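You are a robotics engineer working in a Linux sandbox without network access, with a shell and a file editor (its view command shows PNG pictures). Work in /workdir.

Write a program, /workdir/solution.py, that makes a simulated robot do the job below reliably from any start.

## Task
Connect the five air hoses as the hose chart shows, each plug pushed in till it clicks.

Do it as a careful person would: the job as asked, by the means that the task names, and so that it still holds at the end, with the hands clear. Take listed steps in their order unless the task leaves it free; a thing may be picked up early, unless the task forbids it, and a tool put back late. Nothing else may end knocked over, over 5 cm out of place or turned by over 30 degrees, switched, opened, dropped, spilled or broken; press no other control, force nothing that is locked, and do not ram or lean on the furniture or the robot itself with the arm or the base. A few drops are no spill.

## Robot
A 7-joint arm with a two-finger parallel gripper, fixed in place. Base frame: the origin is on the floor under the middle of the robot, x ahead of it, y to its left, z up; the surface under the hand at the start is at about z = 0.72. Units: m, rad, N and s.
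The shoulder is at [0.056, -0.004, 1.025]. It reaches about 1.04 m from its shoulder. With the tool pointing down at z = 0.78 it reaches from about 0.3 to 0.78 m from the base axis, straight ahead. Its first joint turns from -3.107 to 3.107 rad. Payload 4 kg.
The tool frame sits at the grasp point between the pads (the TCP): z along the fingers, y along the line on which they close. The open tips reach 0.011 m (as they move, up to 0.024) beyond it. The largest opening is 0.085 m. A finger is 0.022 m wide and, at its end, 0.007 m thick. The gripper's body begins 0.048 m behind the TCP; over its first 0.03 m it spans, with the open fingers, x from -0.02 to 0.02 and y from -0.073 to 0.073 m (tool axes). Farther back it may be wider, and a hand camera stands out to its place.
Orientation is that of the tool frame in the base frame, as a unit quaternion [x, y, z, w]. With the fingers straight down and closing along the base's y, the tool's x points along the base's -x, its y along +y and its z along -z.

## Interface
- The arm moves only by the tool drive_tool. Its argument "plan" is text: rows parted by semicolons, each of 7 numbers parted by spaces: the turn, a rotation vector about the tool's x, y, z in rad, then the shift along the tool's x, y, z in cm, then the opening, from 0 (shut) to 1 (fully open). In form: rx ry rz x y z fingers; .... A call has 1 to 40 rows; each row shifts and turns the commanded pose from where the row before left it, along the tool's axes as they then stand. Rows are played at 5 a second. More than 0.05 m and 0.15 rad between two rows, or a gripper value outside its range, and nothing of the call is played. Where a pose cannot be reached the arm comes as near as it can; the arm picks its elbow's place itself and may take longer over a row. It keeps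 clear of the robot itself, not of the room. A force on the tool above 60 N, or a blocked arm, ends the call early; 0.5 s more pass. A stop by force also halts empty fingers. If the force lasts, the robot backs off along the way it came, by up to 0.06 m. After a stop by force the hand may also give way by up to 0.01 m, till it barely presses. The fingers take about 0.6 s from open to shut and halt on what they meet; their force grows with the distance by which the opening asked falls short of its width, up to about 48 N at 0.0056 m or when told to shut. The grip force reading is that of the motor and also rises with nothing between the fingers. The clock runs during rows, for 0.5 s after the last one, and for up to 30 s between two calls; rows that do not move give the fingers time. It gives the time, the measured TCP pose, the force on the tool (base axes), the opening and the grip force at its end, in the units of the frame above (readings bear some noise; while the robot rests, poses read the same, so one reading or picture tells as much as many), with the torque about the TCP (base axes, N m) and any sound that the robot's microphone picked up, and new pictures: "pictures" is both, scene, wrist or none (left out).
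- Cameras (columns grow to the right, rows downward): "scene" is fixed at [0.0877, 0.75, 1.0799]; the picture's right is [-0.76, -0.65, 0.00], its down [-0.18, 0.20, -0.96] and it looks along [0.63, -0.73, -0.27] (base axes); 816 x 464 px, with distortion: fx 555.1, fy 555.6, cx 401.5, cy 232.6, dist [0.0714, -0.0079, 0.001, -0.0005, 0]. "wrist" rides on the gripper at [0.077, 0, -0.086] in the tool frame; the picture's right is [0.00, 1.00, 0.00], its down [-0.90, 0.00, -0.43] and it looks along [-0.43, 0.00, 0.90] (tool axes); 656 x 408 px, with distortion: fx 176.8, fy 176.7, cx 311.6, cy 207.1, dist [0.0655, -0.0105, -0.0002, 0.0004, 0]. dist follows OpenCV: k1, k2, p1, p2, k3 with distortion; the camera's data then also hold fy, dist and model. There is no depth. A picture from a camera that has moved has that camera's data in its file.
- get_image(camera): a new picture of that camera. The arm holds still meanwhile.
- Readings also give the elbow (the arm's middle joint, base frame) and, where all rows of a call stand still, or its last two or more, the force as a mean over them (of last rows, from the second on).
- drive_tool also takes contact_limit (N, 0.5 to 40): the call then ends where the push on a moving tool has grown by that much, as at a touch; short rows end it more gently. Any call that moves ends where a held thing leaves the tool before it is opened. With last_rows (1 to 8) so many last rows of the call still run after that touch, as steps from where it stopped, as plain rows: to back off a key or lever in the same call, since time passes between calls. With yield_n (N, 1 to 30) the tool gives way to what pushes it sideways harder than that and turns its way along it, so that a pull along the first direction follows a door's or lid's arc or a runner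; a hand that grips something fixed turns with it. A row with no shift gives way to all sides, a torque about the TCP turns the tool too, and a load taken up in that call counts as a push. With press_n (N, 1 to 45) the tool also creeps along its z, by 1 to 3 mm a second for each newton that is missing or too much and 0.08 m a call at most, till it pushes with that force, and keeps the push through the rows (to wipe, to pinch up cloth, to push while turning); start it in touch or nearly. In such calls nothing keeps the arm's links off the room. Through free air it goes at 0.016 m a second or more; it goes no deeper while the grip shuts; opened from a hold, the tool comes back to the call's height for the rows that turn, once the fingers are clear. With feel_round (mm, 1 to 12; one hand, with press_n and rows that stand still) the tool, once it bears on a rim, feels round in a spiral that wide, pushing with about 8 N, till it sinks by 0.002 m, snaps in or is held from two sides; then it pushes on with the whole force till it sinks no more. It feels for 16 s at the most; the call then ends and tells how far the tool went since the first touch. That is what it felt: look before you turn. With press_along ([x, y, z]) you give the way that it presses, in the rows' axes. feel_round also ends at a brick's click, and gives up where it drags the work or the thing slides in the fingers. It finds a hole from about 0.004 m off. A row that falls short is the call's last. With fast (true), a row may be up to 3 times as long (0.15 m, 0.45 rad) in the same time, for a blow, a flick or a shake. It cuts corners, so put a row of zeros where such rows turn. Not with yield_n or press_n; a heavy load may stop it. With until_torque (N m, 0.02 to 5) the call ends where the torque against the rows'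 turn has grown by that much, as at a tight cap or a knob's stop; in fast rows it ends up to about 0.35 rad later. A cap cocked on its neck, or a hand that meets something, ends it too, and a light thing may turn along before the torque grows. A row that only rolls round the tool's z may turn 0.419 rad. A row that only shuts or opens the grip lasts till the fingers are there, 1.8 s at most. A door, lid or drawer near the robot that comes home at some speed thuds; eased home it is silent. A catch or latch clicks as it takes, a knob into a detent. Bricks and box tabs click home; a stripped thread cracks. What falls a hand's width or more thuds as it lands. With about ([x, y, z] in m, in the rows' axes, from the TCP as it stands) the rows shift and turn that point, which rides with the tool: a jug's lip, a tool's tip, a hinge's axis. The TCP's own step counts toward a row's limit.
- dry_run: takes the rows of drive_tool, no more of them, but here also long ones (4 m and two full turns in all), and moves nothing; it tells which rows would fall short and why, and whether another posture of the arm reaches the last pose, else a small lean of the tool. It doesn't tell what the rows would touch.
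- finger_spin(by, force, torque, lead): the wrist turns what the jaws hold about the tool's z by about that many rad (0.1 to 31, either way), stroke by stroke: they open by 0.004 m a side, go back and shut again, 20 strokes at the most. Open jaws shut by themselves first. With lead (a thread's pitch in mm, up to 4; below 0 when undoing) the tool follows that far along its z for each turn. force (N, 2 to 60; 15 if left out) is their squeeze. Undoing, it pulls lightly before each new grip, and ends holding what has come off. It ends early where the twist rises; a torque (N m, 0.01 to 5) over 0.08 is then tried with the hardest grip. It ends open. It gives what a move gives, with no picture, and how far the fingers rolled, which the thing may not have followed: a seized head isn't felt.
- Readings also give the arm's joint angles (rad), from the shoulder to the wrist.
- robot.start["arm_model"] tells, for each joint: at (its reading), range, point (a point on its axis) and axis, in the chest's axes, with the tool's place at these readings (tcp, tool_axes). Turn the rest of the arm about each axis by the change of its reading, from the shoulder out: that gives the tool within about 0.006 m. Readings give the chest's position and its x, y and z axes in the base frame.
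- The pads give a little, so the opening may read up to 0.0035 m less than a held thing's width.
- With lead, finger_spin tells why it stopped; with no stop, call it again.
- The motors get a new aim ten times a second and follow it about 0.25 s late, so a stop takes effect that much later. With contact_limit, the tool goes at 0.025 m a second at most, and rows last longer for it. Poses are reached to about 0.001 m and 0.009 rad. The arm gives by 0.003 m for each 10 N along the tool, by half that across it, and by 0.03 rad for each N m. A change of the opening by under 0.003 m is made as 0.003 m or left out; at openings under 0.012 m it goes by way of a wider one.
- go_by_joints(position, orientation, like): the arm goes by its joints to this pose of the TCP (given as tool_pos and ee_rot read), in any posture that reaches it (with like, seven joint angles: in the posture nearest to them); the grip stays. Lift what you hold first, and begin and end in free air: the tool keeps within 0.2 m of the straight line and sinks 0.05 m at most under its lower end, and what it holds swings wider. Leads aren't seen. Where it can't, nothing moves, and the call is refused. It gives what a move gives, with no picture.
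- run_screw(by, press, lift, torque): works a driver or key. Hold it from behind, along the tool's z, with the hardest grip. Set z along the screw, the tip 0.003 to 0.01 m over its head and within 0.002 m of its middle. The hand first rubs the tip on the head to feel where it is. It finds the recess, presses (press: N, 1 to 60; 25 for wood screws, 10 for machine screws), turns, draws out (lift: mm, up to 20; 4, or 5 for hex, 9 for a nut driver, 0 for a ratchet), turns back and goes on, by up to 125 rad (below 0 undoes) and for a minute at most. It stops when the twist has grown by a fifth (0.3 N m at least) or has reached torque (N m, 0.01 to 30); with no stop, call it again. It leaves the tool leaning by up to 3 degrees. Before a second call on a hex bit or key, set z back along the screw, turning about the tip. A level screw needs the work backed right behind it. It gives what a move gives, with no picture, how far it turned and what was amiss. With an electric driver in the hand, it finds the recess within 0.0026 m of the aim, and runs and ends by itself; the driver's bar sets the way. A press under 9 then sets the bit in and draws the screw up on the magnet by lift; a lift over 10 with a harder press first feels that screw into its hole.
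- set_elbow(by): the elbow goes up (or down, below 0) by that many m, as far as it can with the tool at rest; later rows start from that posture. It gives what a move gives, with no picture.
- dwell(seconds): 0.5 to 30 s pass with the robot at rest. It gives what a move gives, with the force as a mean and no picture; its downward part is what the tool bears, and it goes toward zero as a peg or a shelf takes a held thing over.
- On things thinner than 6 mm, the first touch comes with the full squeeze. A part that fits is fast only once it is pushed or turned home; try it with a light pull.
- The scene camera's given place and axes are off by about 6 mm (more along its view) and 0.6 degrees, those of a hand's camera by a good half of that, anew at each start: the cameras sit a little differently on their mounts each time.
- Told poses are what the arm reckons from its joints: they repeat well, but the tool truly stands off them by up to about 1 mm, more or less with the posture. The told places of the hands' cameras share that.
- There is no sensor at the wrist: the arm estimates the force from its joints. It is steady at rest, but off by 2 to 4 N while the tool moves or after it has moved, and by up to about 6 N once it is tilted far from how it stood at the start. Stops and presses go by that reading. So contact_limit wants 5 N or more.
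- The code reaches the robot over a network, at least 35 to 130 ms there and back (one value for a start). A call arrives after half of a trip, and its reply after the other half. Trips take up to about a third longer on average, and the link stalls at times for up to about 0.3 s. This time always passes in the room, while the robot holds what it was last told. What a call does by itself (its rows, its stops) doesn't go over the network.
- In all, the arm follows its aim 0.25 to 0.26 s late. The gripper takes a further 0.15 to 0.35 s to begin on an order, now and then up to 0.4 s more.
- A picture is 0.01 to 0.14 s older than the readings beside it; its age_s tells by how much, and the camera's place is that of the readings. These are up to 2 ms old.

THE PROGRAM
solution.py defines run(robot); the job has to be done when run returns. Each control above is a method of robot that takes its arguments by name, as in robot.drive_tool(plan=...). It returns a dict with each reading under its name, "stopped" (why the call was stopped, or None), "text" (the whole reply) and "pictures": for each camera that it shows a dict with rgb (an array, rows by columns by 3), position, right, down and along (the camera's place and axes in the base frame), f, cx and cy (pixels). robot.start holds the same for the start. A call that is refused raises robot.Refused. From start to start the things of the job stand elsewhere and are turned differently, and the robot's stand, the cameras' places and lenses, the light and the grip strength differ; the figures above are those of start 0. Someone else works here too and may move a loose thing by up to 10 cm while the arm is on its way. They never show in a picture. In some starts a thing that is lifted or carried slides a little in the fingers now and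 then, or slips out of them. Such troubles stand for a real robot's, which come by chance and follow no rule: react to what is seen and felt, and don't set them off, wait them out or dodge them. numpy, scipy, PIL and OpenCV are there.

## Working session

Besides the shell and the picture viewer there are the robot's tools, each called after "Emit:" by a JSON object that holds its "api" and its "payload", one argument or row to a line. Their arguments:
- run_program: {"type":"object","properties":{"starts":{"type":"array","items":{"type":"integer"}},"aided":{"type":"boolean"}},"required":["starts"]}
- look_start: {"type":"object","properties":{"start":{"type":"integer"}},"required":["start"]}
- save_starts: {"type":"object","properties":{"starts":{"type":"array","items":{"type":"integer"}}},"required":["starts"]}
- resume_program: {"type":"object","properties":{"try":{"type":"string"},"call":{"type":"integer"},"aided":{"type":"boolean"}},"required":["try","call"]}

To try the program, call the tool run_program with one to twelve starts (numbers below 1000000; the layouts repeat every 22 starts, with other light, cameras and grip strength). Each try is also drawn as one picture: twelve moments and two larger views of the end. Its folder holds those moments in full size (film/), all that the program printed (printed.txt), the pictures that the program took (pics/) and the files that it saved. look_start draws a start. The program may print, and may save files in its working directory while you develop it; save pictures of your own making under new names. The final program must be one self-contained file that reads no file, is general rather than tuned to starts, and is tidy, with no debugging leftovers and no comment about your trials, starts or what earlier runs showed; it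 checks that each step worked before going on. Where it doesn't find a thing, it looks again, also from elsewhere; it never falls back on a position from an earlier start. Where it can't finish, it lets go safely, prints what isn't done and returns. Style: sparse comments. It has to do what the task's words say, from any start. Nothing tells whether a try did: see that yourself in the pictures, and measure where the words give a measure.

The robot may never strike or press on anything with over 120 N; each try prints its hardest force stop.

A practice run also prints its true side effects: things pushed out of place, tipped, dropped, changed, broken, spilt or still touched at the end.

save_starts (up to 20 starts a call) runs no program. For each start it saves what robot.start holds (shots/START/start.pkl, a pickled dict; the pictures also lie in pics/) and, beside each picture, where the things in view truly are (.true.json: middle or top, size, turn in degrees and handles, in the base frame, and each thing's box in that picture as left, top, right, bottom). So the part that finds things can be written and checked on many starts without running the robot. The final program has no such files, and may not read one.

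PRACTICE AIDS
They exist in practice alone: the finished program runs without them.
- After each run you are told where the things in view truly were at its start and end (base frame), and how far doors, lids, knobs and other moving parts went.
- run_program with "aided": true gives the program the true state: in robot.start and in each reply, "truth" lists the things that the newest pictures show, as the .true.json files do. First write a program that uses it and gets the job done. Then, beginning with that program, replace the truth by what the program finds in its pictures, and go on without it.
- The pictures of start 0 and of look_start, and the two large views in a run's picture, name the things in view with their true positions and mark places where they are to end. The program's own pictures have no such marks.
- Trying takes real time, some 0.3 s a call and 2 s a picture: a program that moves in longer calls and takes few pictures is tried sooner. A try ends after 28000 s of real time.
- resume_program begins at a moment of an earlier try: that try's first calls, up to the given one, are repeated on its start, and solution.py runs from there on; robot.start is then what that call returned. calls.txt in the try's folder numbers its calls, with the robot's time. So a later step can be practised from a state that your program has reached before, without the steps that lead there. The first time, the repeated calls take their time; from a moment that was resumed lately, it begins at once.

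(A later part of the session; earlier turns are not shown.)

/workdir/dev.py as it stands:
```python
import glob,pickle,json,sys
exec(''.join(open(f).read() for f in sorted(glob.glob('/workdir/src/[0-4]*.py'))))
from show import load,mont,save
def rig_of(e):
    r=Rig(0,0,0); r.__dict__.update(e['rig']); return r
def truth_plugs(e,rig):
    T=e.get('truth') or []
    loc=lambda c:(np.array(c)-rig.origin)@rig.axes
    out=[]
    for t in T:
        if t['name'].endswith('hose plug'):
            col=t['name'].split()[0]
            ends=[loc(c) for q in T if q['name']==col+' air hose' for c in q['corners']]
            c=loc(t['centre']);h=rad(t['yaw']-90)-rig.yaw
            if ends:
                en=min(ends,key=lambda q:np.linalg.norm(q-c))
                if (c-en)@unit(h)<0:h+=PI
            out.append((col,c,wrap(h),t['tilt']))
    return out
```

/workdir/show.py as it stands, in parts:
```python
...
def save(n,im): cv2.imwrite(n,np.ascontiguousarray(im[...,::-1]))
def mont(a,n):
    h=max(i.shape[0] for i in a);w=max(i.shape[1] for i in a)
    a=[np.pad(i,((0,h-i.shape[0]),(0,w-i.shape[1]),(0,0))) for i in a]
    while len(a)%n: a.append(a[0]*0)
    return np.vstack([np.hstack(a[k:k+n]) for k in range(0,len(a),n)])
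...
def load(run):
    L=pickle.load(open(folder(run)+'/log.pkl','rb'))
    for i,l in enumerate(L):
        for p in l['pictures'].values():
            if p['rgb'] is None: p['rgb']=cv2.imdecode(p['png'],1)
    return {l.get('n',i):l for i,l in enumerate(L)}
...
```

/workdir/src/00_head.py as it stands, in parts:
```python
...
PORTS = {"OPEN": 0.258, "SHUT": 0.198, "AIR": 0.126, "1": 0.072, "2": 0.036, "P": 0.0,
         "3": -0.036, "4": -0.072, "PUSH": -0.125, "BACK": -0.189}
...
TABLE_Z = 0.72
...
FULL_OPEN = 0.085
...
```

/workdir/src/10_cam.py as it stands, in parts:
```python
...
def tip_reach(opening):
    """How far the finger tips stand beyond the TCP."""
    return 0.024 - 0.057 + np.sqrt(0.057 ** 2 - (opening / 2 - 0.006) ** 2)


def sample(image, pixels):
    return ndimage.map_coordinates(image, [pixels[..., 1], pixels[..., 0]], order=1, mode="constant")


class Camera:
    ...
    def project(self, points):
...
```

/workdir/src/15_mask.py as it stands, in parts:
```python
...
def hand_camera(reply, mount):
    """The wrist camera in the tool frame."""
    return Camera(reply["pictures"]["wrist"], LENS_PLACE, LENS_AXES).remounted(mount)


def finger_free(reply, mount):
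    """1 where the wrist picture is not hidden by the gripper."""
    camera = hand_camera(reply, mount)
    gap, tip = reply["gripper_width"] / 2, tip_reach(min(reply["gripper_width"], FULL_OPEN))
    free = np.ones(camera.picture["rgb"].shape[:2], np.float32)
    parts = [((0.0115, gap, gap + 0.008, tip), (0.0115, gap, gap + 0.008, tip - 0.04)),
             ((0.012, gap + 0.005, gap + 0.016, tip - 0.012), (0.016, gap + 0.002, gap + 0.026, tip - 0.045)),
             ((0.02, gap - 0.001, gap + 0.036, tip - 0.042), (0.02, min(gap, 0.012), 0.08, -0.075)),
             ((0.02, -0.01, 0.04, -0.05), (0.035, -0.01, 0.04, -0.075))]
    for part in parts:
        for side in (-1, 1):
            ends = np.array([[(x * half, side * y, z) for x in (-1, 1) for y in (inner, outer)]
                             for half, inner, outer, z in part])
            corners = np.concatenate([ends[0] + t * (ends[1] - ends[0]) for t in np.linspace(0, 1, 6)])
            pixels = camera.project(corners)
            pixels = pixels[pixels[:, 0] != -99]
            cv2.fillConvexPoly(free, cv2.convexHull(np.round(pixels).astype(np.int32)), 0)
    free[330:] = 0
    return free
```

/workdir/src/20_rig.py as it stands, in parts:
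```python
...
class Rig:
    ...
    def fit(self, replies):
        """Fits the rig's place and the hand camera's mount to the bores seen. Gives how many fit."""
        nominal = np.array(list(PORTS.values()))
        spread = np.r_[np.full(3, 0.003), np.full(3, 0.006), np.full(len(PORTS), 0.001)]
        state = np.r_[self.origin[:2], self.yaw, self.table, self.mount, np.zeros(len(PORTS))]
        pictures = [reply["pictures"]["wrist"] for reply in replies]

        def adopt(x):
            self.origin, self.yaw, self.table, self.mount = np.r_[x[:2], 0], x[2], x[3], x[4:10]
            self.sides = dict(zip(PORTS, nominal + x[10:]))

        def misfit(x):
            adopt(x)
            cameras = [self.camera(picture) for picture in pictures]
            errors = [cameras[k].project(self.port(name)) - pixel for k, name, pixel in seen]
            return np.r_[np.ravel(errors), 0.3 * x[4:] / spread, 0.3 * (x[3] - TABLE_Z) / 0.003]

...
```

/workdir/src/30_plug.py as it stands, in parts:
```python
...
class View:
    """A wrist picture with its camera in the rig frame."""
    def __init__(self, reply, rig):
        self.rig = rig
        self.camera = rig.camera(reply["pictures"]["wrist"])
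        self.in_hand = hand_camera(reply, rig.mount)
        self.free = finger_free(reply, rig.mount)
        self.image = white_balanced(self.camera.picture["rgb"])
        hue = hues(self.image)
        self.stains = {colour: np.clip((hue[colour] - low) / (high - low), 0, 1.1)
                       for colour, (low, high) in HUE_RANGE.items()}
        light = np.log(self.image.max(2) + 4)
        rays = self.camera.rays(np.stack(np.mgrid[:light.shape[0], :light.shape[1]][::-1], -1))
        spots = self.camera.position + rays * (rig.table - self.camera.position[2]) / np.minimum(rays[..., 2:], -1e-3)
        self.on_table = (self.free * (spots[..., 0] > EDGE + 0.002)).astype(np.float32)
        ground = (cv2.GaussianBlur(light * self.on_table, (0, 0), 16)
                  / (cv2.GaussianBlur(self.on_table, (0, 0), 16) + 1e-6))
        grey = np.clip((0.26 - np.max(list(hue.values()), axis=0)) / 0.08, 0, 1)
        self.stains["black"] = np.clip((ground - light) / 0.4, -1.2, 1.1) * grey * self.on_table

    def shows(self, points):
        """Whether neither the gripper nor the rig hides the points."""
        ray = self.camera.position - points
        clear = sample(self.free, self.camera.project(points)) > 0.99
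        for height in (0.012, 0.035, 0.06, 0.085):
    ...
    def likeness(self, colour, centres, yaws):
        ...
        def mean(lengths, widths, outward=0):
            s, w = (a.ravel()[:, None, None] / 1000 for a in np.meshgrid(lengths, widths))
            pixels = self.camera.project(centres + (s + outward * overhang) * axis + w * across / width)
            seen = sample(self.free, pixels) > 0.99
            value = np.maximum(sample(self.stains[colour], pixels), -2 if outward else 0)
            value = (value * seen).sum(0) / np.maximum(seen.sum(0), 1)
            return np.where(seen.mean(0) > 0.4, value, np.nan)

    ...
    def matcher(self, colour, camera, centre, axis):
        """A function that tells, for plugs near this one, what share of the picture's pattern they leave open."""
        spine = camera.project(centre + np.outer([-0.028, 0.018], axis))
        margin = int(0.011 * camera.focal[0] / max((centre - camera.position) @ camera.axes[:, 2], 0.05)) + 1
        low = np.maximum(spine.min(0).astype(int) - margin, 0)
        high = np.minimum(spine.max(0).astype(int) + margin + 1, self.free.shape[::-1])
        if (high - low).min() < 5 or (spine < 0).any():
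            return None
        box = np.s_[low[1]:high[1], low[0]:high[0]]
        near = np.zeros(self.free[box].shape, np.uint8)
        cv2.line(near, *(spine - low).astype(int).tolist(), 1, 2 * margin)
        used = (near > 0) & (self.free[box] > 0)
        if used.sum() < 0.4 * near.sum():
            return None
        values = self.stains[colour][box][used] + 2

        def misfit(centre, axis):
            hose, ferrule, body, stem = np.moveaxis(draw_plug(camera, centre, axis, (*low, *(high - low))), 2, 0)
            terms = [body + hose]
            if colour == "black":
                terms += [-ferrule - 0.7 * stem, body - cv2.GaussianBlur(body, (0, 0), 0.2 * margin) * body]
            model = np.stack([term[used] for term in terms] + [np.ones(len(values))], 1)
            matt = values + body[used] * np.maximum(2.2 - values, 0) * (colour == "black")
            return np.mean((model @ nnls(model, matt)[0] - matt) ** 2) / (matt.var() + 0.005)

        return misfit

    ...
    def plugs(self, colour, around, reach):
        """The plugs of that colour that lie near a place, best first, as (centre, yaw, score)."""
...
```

```bash
cd /workdir && ls runs | head -40; python3 show.py 9.0 2 w15 w20 9.20 w15 w20 && cat runs/008_start14/trace.txt | sed -n 14,75p | cut -c1-200
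```

```text
003_start2
004_start2
005_start2
006_start2
007_start10
008_start14
009_start0
009_start1
009_start10
009_start11
009_start13
009_start17
009_start20
009_start21
009_start3
009_start5
009_start6
009_start8
       -0.00052149])}
12 35s hose [-0.0493 0.3597 0.9496] 180 0 0 w29.6 F[1 -1 1] q7 -0.7 
13 36s hose/truth [-0.0494 0.3596 0.9498] 180 0 0 w29.6 F[1 -1 0] q7 -0.7 PIC
    truth yellow [([-0.074, 0.304, 0.727], -174, 90), ([0.222, 0.337, 0.727], 6, 90)]
14 38s hose [-0.0690 0.3043 0.7905] -174 0 0 w29.6 F[1 -1 -0] q7 -0.6 PIC
15 39s hose [-0.0690 0.3040 0.7456] -174 0 0 w29.6 F[1 -0 1] q7 -0.6 
16 41s hose [-0.0691 0.3039 0.7456] -174 0 0 w14.8 F[1 -0 1] q7 -0.6 PIC
17 44s hose [-0.0690 0.3042 1.0504] -174 0 0 w14.8 F[1 -1 0] q7 -0.6 PIC
18 51s hose [-0.0595 0.2578 1.0499] -0 -0 -0 w15.2 F[1 -1 -0] q7 2.3 
19 55s hose/insert [-0.0400 0.2576 0.7788] 0 -0 -0 w14.8 F[-0 -1 1] q7 2.2 PIC
20 56s hose/insert [-0.0296 0.2575 0.7788] 0 -0 -0 w14.8 F[0 -2 0] q7 2.2 
21 58s hose/insert [-0.0242 0.2586 0.7783] 0 -0 -0 w14.8 F[-8 -2 2] q7 2.2 
22 60s hose/insert [-0.0214 0.2585 0.7784] 0 -1 -0 w14.8 F[-9 -2 2] q7 2.2 
23 61s hose/insert [-0.0211 0.2585 0.7785] 0 -1 -0 w14.8 F[-14 -3 4] q7 2.2 
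24 62s hose/insert [-0.0204 0.2584 0.7785] 0 -1 -0 w14.8 F[-18 -4 4] q7 2.2 
25 64s hose/insert [-0.0197 0.2585 0.7786] 0 -1 -0 w14.8 F[-21 -5 5] q7 2.3 
26 65s hose/insert [-0.0197 0.2586 0.7787] 0 -2 -1 w14.8 F[-25 -7 7] q7 2.3 
27 66s hose/insert [-0.0175 0.2585 0.7788] 0 -2 -1 w14.8 F[-27 -6 7] q7 2.3 
28 68s hose/insert [-0.0146 0.2585 0.7787] 0 -2 -1 w14.8 F[-28 -7 8] q7 2.3  heard: snap
29 68s hose/insert [-0.0150 0.2585 0.7783] 0 0 0 w14.8 F[2 1 -1] q7 2.2 PIC
30 71s hose/insert [-0.0158 0.2577 0.7791] 0 0 0 w23.2 F[1 -0 -0] q7 2.2 
31 72s hose/insert [-0.0207 0.2580 0.8592] 0 0 0 w23.2 F[-0 0 0] q7 2.3 PIC
32 73s hose/truth [-0.0208 0.2579 0.8588] 0 0 0 w23.2 F[-0 0 0] q7 2.3 PIC
    truth yellow [([-0.012, 0.258, 0.76], 0, 90), ([-0.265, 0.266, 0.642], 170, 33)]
33 79s hose [-0.1700 0.2578 0.8405] 180 0 -0 w60.0 F[2 -0 1] q7 -0.7 PIC
34 81s hose [-0.1753 0.2577 0.7470] 180 0 -0 w60.0 F[1 -0 0] q7 -0.6 PIC
35 83s hose [-0.1752 0.2579 0.7471] 180 0 -0 w4.4 F[0 -0 -0] q7 -0.6 PIC
36 85s hose [-0.1595 0.2575 0.8302] 180 0 -0 w4.4 F[2 -1 -2] q7 -0.6 
37 86s hose/truth [-0.1597 0.2578 0.8304] 180 0 -0 w4.4 F[2 -1 -2] q7 -0.6 PIC
    truth yellow [([-0.012, 0.258, 0.76], 0, 89), ([-0.248, 0.26, 0.723], 169, 32)]
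38 89s hose [-0.1295 0.1979 0.8299] -90 -0 -0 w4.4 F[2 0 -2] q7 0.7 
39 90s hose/truth [-0.1296 0.1979 0.8300] -90 -0 -0 w4.4 F[2 0 -2] q7 0.7 PIC
    truth yellow [([-0.012, 0.258, 0.761], 0, 88), ([-0.13, 0.094, 0.738], -110, 49)]
40 92s hose [-0.1309 0.1780 0.7461] -90 -0 -0 w4.4 F[1 0 2] q7 0.8 
41 93s hose/truth [-0.1307 0.1780 0.7463] -90 -0 -0 w4.4 F[1 0 2] q7 0.8 PIC
    truth yellow [([-0.012, 0.258, 0.76], 0, 89), ([-0.137, 0.049, 0.729], -84, 94)]
42 95s hose [-0.1308 0.1780 0.7463] -90 -0 -0 w16.4 F[1 -0 1] q7 0.8 
43 96s hose/truth [-0.1307 0.1780 0.7463] -90 -0 -0 w16.4 F[1 -0 1] q7 0.8 PIC
    truth yellow [([-0.012, 0.258, 0.76], 0, 89), ([-0.138, 0.057, 0.728], -85, 90)]
44 98s hose [-0.1305 0.1379 0.7457] -100 -0 -0 w16.4 F[-0 0 0] q7 0.7 
45 99s hose/truth [-0.1305 0.1379 0.7456] -100 -0 -0 w16.4 F[-0 0 0] q7 0.7 PIC
    truth yellow [([-0.012, 0.258, 0.76], 1, 89), ([-0.138, 0.054, 0.728], -87, 90)]
46 101s hose [-0.1255 0.1174 0.7447] -135 -0 0 w40.4 F[0 0 0] q7 0.3 
47 102s hose/truth [-0.1257 0.1179 0.7449] -135 -0 0 w40.4 F[0 0 0] q7 0.3 PIC
    truth yellow [([-0.012, 0.258, 0.76], 1, 89), ([-0.142, 0.05, 0.728], -94, 90)]
48 104s hose [-0.1285 0.0782 0.7448] -119 -0 0 w40.4 F[1 0 0] q7 0.5 
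49 105s hose/truth [-0.1285 0.0782 0.7447] -119 -0 0 w40.4 F[1 0 0] q7 0.5 PIC
    truth yellow [([-0.011, 0.258, 0.76], 1, 90), ([-0.141, 0.047, 0.728], -94, 89)]
50 107s hose [-0.1305 0.0516 0.7448] -119 -0 0 w40.4 F[0 -0 0] q7 0.6 
51 108s hose/truth [-0.1305 0.0517 0.7448] -119 -0 0 w40.4 F[-0 -0 0] q7 0.6 PIC
    truth yellow [([-0.011, 0.258, 0.76], 1, 90), ([-0.136, 0.052, 0.728], -87, 88)]
52 110s hose [-0.1302 0.0581 0.7452] -112 -0 0 w40.4 F[1 -1 0] q7 0.7 
53 111s hose [-0.1374 0.0575 0.7459] -97 -0 0 w28.4 F[0 -2 -0] q7 0.8 
54 113s hose [-0.1375 0.0575 0.7460] -97 -0 0 w14.8 F[0 -2 -0] q7 0.8 
55 114s hose/truth [-0.1375 0.0575 0.7460] -97 -0 0 w14.8 F[1 -2 -0] q7 0.8 PIC
    truth yellow [([-0.011, 0.258, 0.76], 1, 90), ([-0.137, 0.062, 0.728], -97, 90)]
56 118s hose [-0.0708 0.0424 0.8200] -30 0 0 w14.8 F[0 1 -2] q7 1.9 
57 120s hose/insert [-0.0410 0.0722 0.7783] -0 -0 -0 w14.8 F[0 -1 -1] q7 2.2 PIC
58 121s hose/insert [-0.0306 0.0724 0.7783] -0 -0 -0 w14.8 F[-0 -0 -1] q7 2.3 
59 123s hose/insert [-0.0203 0.0720 0.7776] -0 -0 -0 w14.8 F[0 0 -1] q7 2.3 
60 124s hose/insert [-0.0174 0.0723 0.7783] -0 -0 -0 w14.8 F[-1 1 -1] q7 2.3 
61 126s hose/insert [-0.0167 0.0726 0.7782] -0 -0 -0 w14.8 F[-4 1 -0] q7 2.3 
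```

View /workdir/start0/pics/000_scene.png

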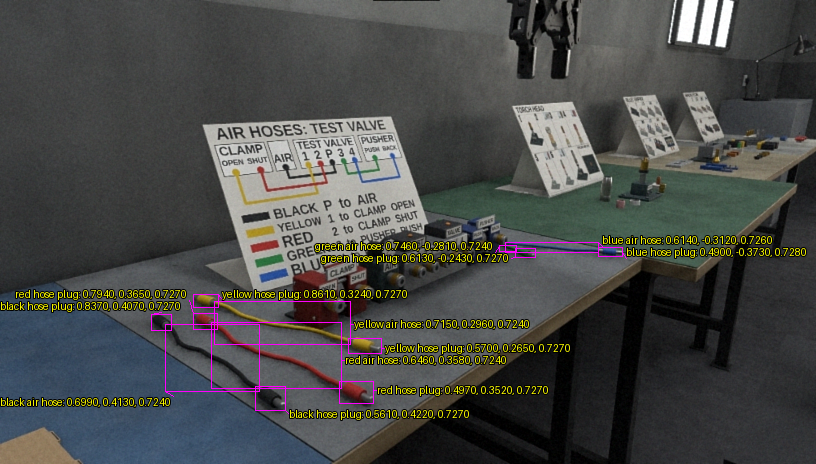

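View /workdir/v/a.png

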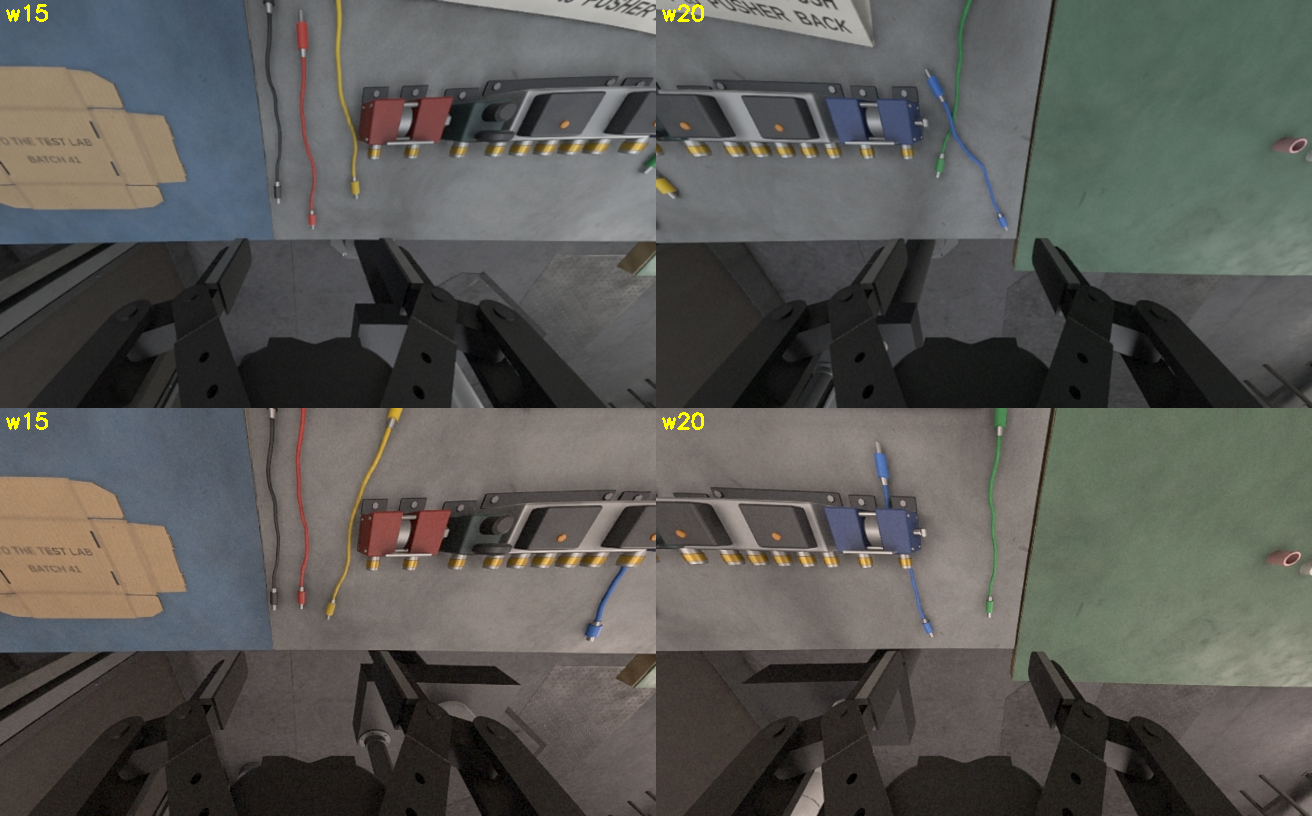

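```bash
cd /workdir && sed -n 76,190p runs/008_start14/trace.txt | cut -c1-150 | grep -v "truth \[" | awk 'NR%1==0' | head -120; cat t7.py
```

```text
62 127s hose/insert [-0.0154 0.0726 0.7785] 0 -0 -0 w14.8 F[-7 1 2] q7 2.3 
63 128s hose/insert [-0.0124 0.0727 0.7785] 0 -1 -0 w14.8 F[-9 1 2] q7 2.3 
64 129s hose/insert [-0.0117 0.0727 0.7786] 0 -1 -0 w14.8 F[-13 0 4] q7 2.3 
65 130s hose/insert [-0.0112 0.0725 0.7787] 0 -1 -0 w14.4 F[-17 -0 5] q7 2.3 
66 132s hose/insert [-0.0108 0.0724 0.7787] 0 -1 -0 w14.4 F[-21 0 6] q7 2.3 
67 133s hose/insert [-0.0108 0.0725 0.7787] 0 -2 -0 w14.4 F[-27 -0 8] q7 2.3 
68 134s hose/insert [-0.0113 0.0724 0.7783] -0 0 -0 w14.4 F[3 2 -3] q7 2.3 PIC
69 136s hose/insert [-0.0113 0.0724 0.7783] -0 0 -0 w23.2 F[-1 0 -1] q7 2.3 
70 138s hose/insert [-0.0178 0.0719 0.8587] -0 0 -0 w23.2 F[1 -1 0] q7 2.3 PIC
    truth yellow [([-0.011, 0.258, 0.76], 1, 90), ([-0.016, 0.073, 0.76], -1, 91)]
72 145s hose [-0.0502 0.3599 0.9489] 180 0 -0 w30.0 F[2 -1 0] q7 -0.8 
    truth black [([-0.099, 0.439, 0.727], 178, 90), ([0.177, 0.43, 0.727], -2, 90)]
74 148s hose [-0.0950 0.4391 0.7893] 178 -0 -0 w30.0 F[2 -0 -0] q7 -1.0 PIC
75 149s hose [-0.0943 0.4395 0.7451] 178 -0 -0 w30.0 F[-0 -0 -0] q7 -1.0 
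76 151s hose [-0.0943 0.4395 0.7454] 178 -0 -0 w14.8 F[0 -0 -0] q7 -1.0 PIC
77 154s hose [-0.0945 0.4394 1.0493] 178 -3 -4 w14.8 F[1 -0 -0] q7 -1.0 PIC
78 162s hose [-0.0614 0.1264 1.0501] -0 -0 -0 w14.8 F[1 0 0] q7 2.4 
79 166s hose/insert [-0.0409 0.1265 0.7781] -0 -0 -0 w14.8 F[-0 -1 -0] q7 2.2 PIC
80 167s hose/insert [-0.0313 0.1263 0.7787] -0 -0 -0 w14.8 F[-0 -1 -0] q7 2.3 
81 169s hose/insert [-0.0244 0.1265 0.7764] -0 -1 -0 w14.8 F[-6 -0 -1] q7 2.3 
82 170s hose/insert [-0.0223 0.1265 0.7763] 0 -1 -0 w14.8 F[-8 -0 -0] q7 2.3 
83 172s hose/insert [-0.0219 0.1265 0.7764] 0 -1 -0 w14.8 F[-13 -1 1] q7 2.3 
84 173s hose/insert [-0.0213 0.1265 0.7767] 0 -1 -0 w14.8 F[-16 -1 2] q7 2.3 
85 174s hose/insert [-0.0203 0.1264 0.7767] 0 -2 -1 w14.8 F[-19 -3 3] q7 2.3 
86 175s hose/insert [-0.0194 0.1264 0.7771] 0 -2 -1 w14.8 F[-23 -4 5] q7 2.3 
87 176s hose/insert [-0.0171 0.1264 0.7768] 0 -2 -0 w14.8 F[-23 -4 5] q7 2.3 
88 178s hose/insert [-0.0153 0.1266 0.7770] 0 -2 -1 w14.8 F[-26 -4 6] q7 2.3  heard: snap
89 179s hose/insert [-0.0158 0.1264 0.7769] -0 -1 -0 w14.8 F[4 1 -5] q7 2.3 PIC
90 181s hose/insert [-0.0157 0.1264 0.7770] 0 -1 -0 w23.2 F[0 -0 -0] q7 2.3 
91 183s hose/insert [-0.0224 0.1262 0.8589] 0 0 -0 w23.2 F[-0 -1 -0] q7 2.3 PIC
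    truth black [([-0.011, 0.126, 0.76], 0, 91), ([-0.258, 0.137, 0.663], 173, 40)]
93 189s hose [-0.1706 0.1272 0.8402] 180 -0 0 w60.0 F[0 -0 -0] q7 -0.4 PIC
94 191s hose [-0.1760 0.1266 0.7473] 180 -0 0 w60.0 F[1 -1 -0] q7 -0.4 PIC
95 193s hose [-0.1760 0.1266 0.7474] 180 -0 0 w4.4 F[1 -1 -0] q7 -0.4 PIC
96 195s hose [-0.1605 0.1268 0.8305] 180 -0 0 w4.4 F[3 1 -3] q7 -0.4 
    truth black [([-0.011, 0.126, 0.76], 0, 89), ([-0.228, 0.158, 0.738], 144, 35)]
98 199s hose [-0.1309 0.0666 0.8300] -90 0 -0 w4.4 F[1 0 -1] q7 1.0 
    truth black [([-0.011, 0.126, 0.76], 0, 89), ([-0.164, -0.003, 0.74], -135, 39)]
100 202s hose [-0.1314 0.0468 0.7467] -90 -0 0 w4.4 F[2 1 3] q7 1.0 
    truth black [([-0.011, 0.126, 0.76], 0, 89), ([-0.184, -0.045, 0.728], -121, 91)]
102 205s hose [-0.1316 0.0467 0.7462] -90 0 0 w16.4 F[0 -1 1] q7 1.0 
    truth black [([-0.011, 0.126, 0.76], 0, 89), ([-0.185, -0.046, 0.728], -118, 87)]
104 209s hose [-0.1317 0.0066 0.7459] -100 0 -0 w16.4 F[2 -0 -1] q7 0.9 
    truth black [([-0.011, 0.126, 0.76], 0, 89), ([-0.176, -0.058, 0.73], -119, 77)]
106 211s hose [-0.1266 -0.0135 0.7450] -135 -0 0 w40.4 F[1 0 1] q7 0.6 
    truth black [([-0.011, 0.126, 0.76], 1, 89), ([-0.172, -0.056, 0.73], -119, 75)]
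108 215s hose [-0.1459 -0.0487 0.7450] -144 -0 -0 w40.4 F[1 1 0] q7 0.6 
    truth black [([-0.011, 0.126, 0.76], 1, 89), ([-0.158, -0.064, 0.73], -109, 75)]
110 217s hose [-0.1508 -0.0616 0.7447] -134 -0 0 w40.4 F[2 -0 -0] q7 0.7 
    truth black [([-0.011, 0.126, 0.76], 1, 89), ([-0.157, -0.06, 0.73], -104, 77)]
112 219s hose [-0.1490 -0.0563 0.7445] -129 -0 0 w40.4 F[1 -1 0] q7 0.7 
113 221s hose [-0.1570 -0.0545 0.7454] -114 0 0 w28.4 F[1 -1 0] q7 0.9 
114 223s hose [-0.1571 -0.0546 0.7454] -114 0 -0 w14.4 F[1 -1 -0] q7 0.9 
    truth black [([-0.011, 0.126, 0.76], 1, 89), ([-0.157, -0.053, 0.73], -118, 76)]
116 228s hose [-0.0715 -0.0296 0.8204] -31 0 -0 w14.8 F[0 -1 0] q7 2.0 
117 230s hose/insert [-0.0411 -0.0000 0.7783] -0 0 -0 w14.8 F[1 0 -1] q7 2.4 PIC
118 232s hose/insert [-0.0317 0.0005 0.7781] -0 0 -0 w14.4 F[0 -1 -1] q7 2.4 
119 234s hose/insert [-0.0216 0.0004 0.7782] -0 -0 0 w14.4 F[-0 1 1] q7 2.4 
120 235s hose/insert [-0.0213 0.0004 0.7785] -0 -0 0 w14.4 F[-6 1 3] q7 2.4 
121 236s hose/insert [-0.0211 0.0005 0.7786] -0 -1 -0 w14.4 F[-11 1 4] q7 2.4 
122 237s hose/insert [-0.0210 0.0005 0.7788] -0 -1 -0 w14.4 F[-15 1 6] q7 2.4 
123 239s hose/insert [-0.0208 0.0005 0.7789] -0 -2 -0 w14.4 F[-21 -1 8] q7 2.4 
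124 240s hose/insert [-0.0207 0.0005 0.7791] 0 -2 -0 w14.4 F[-26 -0 10] q7 2.4 
125 241s hose/insert [-0.0206 0.0005 0.7792] 0 -2 -0 w14.4 F[-32 -0 14] q7 2.4 
126 242s hose/insert [-0.0203 0.0005 0.7793] 0 -3 -0 w14.4 F[-35 -1 15] q7 2.4 
127 244s hose/insert [-0.0201 0.0006 0.7792] 0 -3 -0 w14.4 F[-37 1 15] q7 2.4 
128 245s hose/insert [-0.0233 -0.0004 0.7784] -0 0 -0 w14.4 F[1 -0 -0] q7 2.4 PIC
129 247s hose/insert [-0.0234 -0.0002 0.7784] -0 0 -0 w23.2 F[2 -0 0] q7 2.4 
130 248s hose/insert [-0.0284 -0.0000 0.8581] -0 0 -0 w23.2 F[1 -0 -1] q7 2.5 PIC
    truth black [([-0.011, 0.126, 0.76], 1, 89), ([-0.242, 0.127, 0.658], 176, 30)]
132 255s hose [-0.0494 0.3600 0.9500] 180 0 0 w30.0 F[2 -1 0] q7 -0.8 
    truth red [([-0.106, 0.376, 0.727], -179, 90), ([0.191, 0.381, 0.727], 1, 90)]
134 258s hose [-0.1002 0.3771 0.7904] -179 -0 0 w30.0 F[0 -1 -0] q7 -0.9 PIC
135 259s hose [-0.1003 0.3766 0.7459] -179 -0 0 w30.0 F[1 -1 0] q7 -0.9 
136 261s hose [-0.1003 0.3767 0.7462] -179 -0 0 w14.8 F[1 -0 0] q7 -0.9 PIC
137 264s hose [-0.1002 0.3765 1.0512] -179 0 0 w14.8 F[2 -0 0] q7 -0.9 PIC
138 272s hose [-0.0609 0.1984 1.0509] -1 -0 -0 w14.8 F[1 0 0] q7 2.3 
139 276s hose/insert [-0.0406 0.1981 0.7786] -1 -0 -0 w14.4 F[1 0 0] q7 2.1 PIC
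140 277s hose/insert [-0.0306 0.1979 0.7790] -1 -0 -0 w14.4 F[0 -0 1] q7 2.2 
141 278s hose/insert [-0.0288 0.1987 0.7788] -1 -0 -0 w14.4 F[1 0 -1] q7 2.2  stopped in row 6: the force on the tool changed by as much as was asked;
142 280s hose/insert [-0.0288 0.1985 0.7789] -1 -0 -0 w14.4 F[-4 -0 0] q7 2.2 
143 281s hose/insert [-0.0287 0.1987 0.7786] -0 -1 -0 w14.4 F[-8 -0 1] q7 2.2 
144 282s hose/insert [-0.0249 0.1984 0.7764] -0 -1 -0 w14.4 F[-6 -1 -1] q7 2.2 
145 284s hose/insert [-0.0228 0.1984 0.7766] -0 -1 -0 w14.4 F[-9 -0 -2] q7 2.2 
146 285s hose/insert [-0.0222 0.1984 0.7767] -0 -1 -0 w14.4 F[-13 -1 -0] q7 2.2 
147 286s hose/insert [-0.0222 0.1984 0.7769] 0 -1 -0 w14.4 F[-18 -2 1] q7 2.2 
148 288s hose/insert [-0.0217 0.1985 0.7770] -0 -2 -0 w14.4 F[-21 -3 3] q7 2.2 
149 289s hose/insert [-0.0209 0.1986 0.7770] 0 -2 -0 w14.4 F[-26 -4 4] q7 2.2 
150 290s hose/insert [-0.0212 0.1986 0.7768] -0 -1 -0 w14.4 F[2 0 -5] q7 2.2 PIC
151 292s hose/insert [-0.0211 0.1985 0.7769] -0 -1 -0 w23.2 F[0 -1 -1] q7 2.2 
152 294s hose/insert [-0.0263 0.1983 0.8594] -0 -0 -0 w23.2 F[2 -1 -1] q7 2.2 PIC
    truth red [([-0.016, 0.198, 0.759], 0, 92), ([-0.268, 0.211, 0.637], -179, 31)]
154 300s hose [-0.1700 0.1992 0.8410] 179 -0 -0 w60.0 F[0 -0 1] q7 -0.6 PIC
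155 302s hose [-0.1750 0.1995 0.7474] 179 -0 0 w60.0 F[1 -0 0] q7 -0.6 PIC
156 304s hose [-0.1750 0.1995 0.7477] 179 -0 0 w4.8 F[1 -0 0] q7 -0.6 PIC
157 306s hose [-0.1591 0.1991 0.8303] 179 -0 0 w4.8 F[3 0 -2] q7 -0.6 
    truth red [([-0.016, 0.198, 0.761], 0, 88), ([-0.248, 0.216, 0.716], 171, 29)]
159 310s hose [-0.1296 0.1389 0.8303] -91 0 -0 w4.8 F[3 1 -2] q7 0.8 
from dev import *
out=[]
for s in (1,3,5,6,8,10,11,13,17,21,20,0):
  L=load(f'9.{s}');rig=rig_of(L[15]);rig.table=0.7203
  for n in (15,20 if s!=1 else 21):
    V=View(L[n],rig);W=View(L[n+1],rig);im=np.clip(V.image*1.6,0,255).astype(np.uint8);t=''
    for col in (('black','red','yellow') if n==15 else ('green','blue')):
        P=[p for p in W.plugs(col,(-0.06,W.camera.position[1]),0.17) if p[0][0]<0.06][:1]
        for c,y,sc in P:
            path=V.trace(col,c-0.028*unit(y),y+PI,0.25)
            for p in V.camera.project(path[::2]): cv2.circle(im,tuple(np.round(p).astype(int)),0,(255,255,255),-1)
            t+=' %s %d'%(col[:3],V.covered(col,path))
    print(s,t,end=' | ')
    if n==15 or s in (1,3,6,17,20,0): out.append(im[:250,235:385] if s!=20 or n==15 else im[:250,195:345])
save('v/a.png',cv2.resize(mont(out,9),None,fx=1.35,fy=1.35,interpolation=cv2.INTER_CUBIC))
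```

```bash
cd /workdir && python3 - <<'EOF'
import re
s=open('src/15_mask.py').read()
old=s[s.index('def finger_free'):]
new='''def gripper_parts(opening):
    """Points in the tool frame whose hulls hold the parts of the gripper."""
    gap, tip = opening / 2, tip_reach(min(opening, FULL_OPEN))
    parts = [((0.0115, gap, gap + 0.008, tip), (0.0115, gap, gap + 0.008, tip - 0.04)),
             ((0.012, gap + 0.005, gap + 0.016, tip - 0.012), (0.016, gap + 0.002, gap + 0.026, tip - 0.045)),
             ((0.02, gap - 0.001, gap + 0.036, tip - 0.042), (0.02, min(gap, 0.012), 0.08, -0.075)),
             ((0.02, -0.01, 0.04, -0.05), (0.035, -0.01, 0.04, -0.075))]
    for part in parts:
        for side in (-1, 1):
            ends = np.array([[(x * half, side * y, z) for x in (-1, 0, 1) for y in (inner, outer)]
                             for half, inner, outer, z in part])
            yield np.concatenate([ends[0] + t * (ends[1] - ends[0]) for t in np.linspace(0, 1, 11)])


def finger_free(reply, mount):
    """1 where the wrist picture is not hidden by the gripper."""
    camera = hand_camera(reply, mount)
    free = np.ones(camera.picture["rgb"].shape[:2], np.float32)
    for points in gripper_parts(reply["gripper_width"]):
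        pixels = camera.project(points)
        cv2.fillConvexPoly(free, cv2.convexHull(np.round(pixels[pixels[:, 0] != -99]).astype(np.int32)), 0)
    free[330:] = 0
    return free
'''
open('src/15_mask.py','w').write(s.replace(old,new))
s=open('src/20_rig.py').read()
s=s.replace("state = np.r_[self.origin[:2], self.yaw, self.table, self.mount, np.zeros(len(PORTS))]","state = np.r_[self.origin[:2], self.yaw, self.mount, np.zeros(len(PORTS))]")
s=s.replace("self.origin, self.yaw, self.table, self.mount = np.r_[x[:2], 0], x[2], x[3], x[4:10]","self.origin, self.yaw, self.mount = np.r_[x[:2], 0], x[2], x[3:9]")
s=s.replace("nominal + x[10:]","nominal + x[9:]")
s=s.replace("0.3 * x[4:] / spread, 0.3 * (x[3] - TABLE_Z) / 0.003]","0.3 * x[3:] / spread]")
open('src/20_rig.py','w').write(s)
EOF
cat > t8.py <<'EOF'
from dev import *
L=load('8')
rig=rig_of(L[20]);rig.table=0.7203
out=[]
for n,col in ((43,'yellow'),(45,'yellow'),(47,'yellow'),(49,'yellow'),(51,'yellow'),(103,'black'),(105,'black'),(107,'black'),(109,'black'),(111,'black')):
    e=L[n];V=View(e,rig);p=(np.array(e['tool_pos'])-rig.origin)@rig.axes
    P=V.plugs(col,p,0.11)
    tr=[t for t in truth_plugs(e,rig) if t[0]==col and t[1][0]<-0.05]
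    print(n,[(c[:2].round(3).tolist(),round(np.degrees(y)),round(s,2)) for c,y,s in P[:2]],'T',[(t[1][:2].round(3).tolist(),round(np.degrees(t[2]))) for t in tr])
    out.append(np.clip(V.image[60:340,190:440]*1.6,0,255).astype(np.uint8))
save('v/a.png',mont(out,5))
EOF
python3 t8.py
```

```text
43 [([-0.13, 0.19], 45, np.float64(0.2)), ([-0.035, 0.257], -175, 0.0)] T [([-0.138, 0.057], -85)]
45 [([-0.128, 0.207], -117, 0.0), ([-0.109, 0.237], 54, 0.0)] T [([-0.138, 0.054], -87)]
47 [([-0.139, 0.121], -92, np.float64(0.29)), ([-0.14, 0.206], -111, 0.0)] T [([-0.142, 0.05], -94)]
49 [([-0.141, 0.046], -93, np.float64(0.96)), ([-0.143, 0.085], -104, np.float64(0.36))] T [([-0.141, 0.047], -94)]
51 [([-0.136, 0.052], -84, np.float64(0.97))] T [([-0.136, 0.052], -87)]
103 [([-0.035, 0.125], 151, np.float64(0.51)), ([-0.137, 0.044], -124, np.float64(0.46))] T [([-0.185, -0.046], -118)]
105 [([-0.108, 0.082], 37, np.float64(0.29)), ([-0.133, 0.028], 85, np.float64(0.23))] T [([-0.176, -0.058], -119)]
107 [([-0.146, 0.077], -152, np.float64(0.42)), ([-0.151, 0.044], 67, np.float64(0.41))] T [([-0.172, -0.056], -119)]
109 [([-0.15, -0.038], 8, np.float64(0.5)), ([-0.147, 0.059], 70, np.float64(0.33))] T [([-0.158, -0.064], -109)]
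111 [([-0.157, -0.063], -94, np.float64(0.45)), ([-0.158, -0.025], 96, np.float64(0.33))] T [([-0.157, -0.06], -104)]
```

View /workdir/v/a.png

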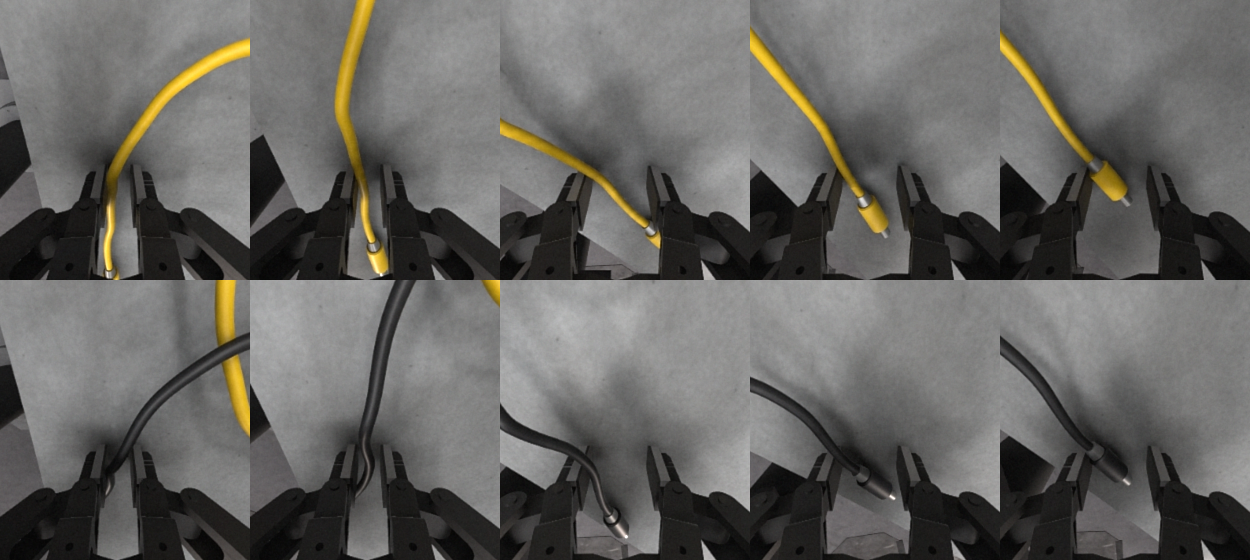

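```bash
cd /workdir && python3 - <<'EOF'
s=open('src/30_plug.py').read()
s=s.replace('''        self.stains["black"] = np.clip((ground - light) / 0.4, -1.2, 1.1) * grey * self.on_table
''','''        self.stains["black"] = np.clip((ground - light) / 0.4, -1.2, 1.1) * grey * self.on_table

    def telling(self, colour):
        """1 where the picture tells whether that colour is there: black shows only against the table."""
        return self.on_table if colour == "black" else self.free
''')
s=s.replace('''            seen = sample(self.free, pixels) > 0.99
            value''','''            seen = sample(self.telling(colour), pixels) > 0.99
            value''')
s=s.replace("used = (near > 0) & (self.free[box] > 0)","used = (near > 0) & (self.telling(colour)[box] > 0)")
open('src/30_plug.py','w').write(s)
EOF
python3 t8.py | tail -3
cat > t9.py <<'EOF'
from dev import *
L=load('8')
rig=rig_of(L[20]);rig.table=0.7203
out=[]
for n,col in ((107,'black'),(109,'black'),(111,'black'),(115,'black')):
    e=L[n];V=View(e,rig)
    out.append(np.clip(V.image[170:330,240:400]*1.6,0,255).astype(np.uint8))
    out.append(np.clip(np.dstack([V.stains['black']]*3)[170:330,240:400]*110+128,0,255).astype(np.uint8)*V.free[170:330,240:400,None].astype(np.uint8))
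save('v/a.png',cv2.resize(mont(out,4),None,fx=2,fy=2,interpolation=cv2.INTER_CUBIC))
EOF
python3 t9.py
```

```text
107 [([-0.146, 0.077], -152, np.float64(0.42)), ([-0.151, 0.044], 67, np.float64(0.41))] T [([-0.172, -0.056], -119)]
109 [([-0.15, -0.038], 7, np.float64(0.5)), ([-0.147, 0.059], 70, np.float64(0.33))] T [([-0.158, -0.064], -109)]
111 [([-0.157, -0.063], -94, np.float64(0.45)), ([-0.158, -0.025], 96, np.float64(0.33))] T [([-0.157, -0.06], -104)]
```

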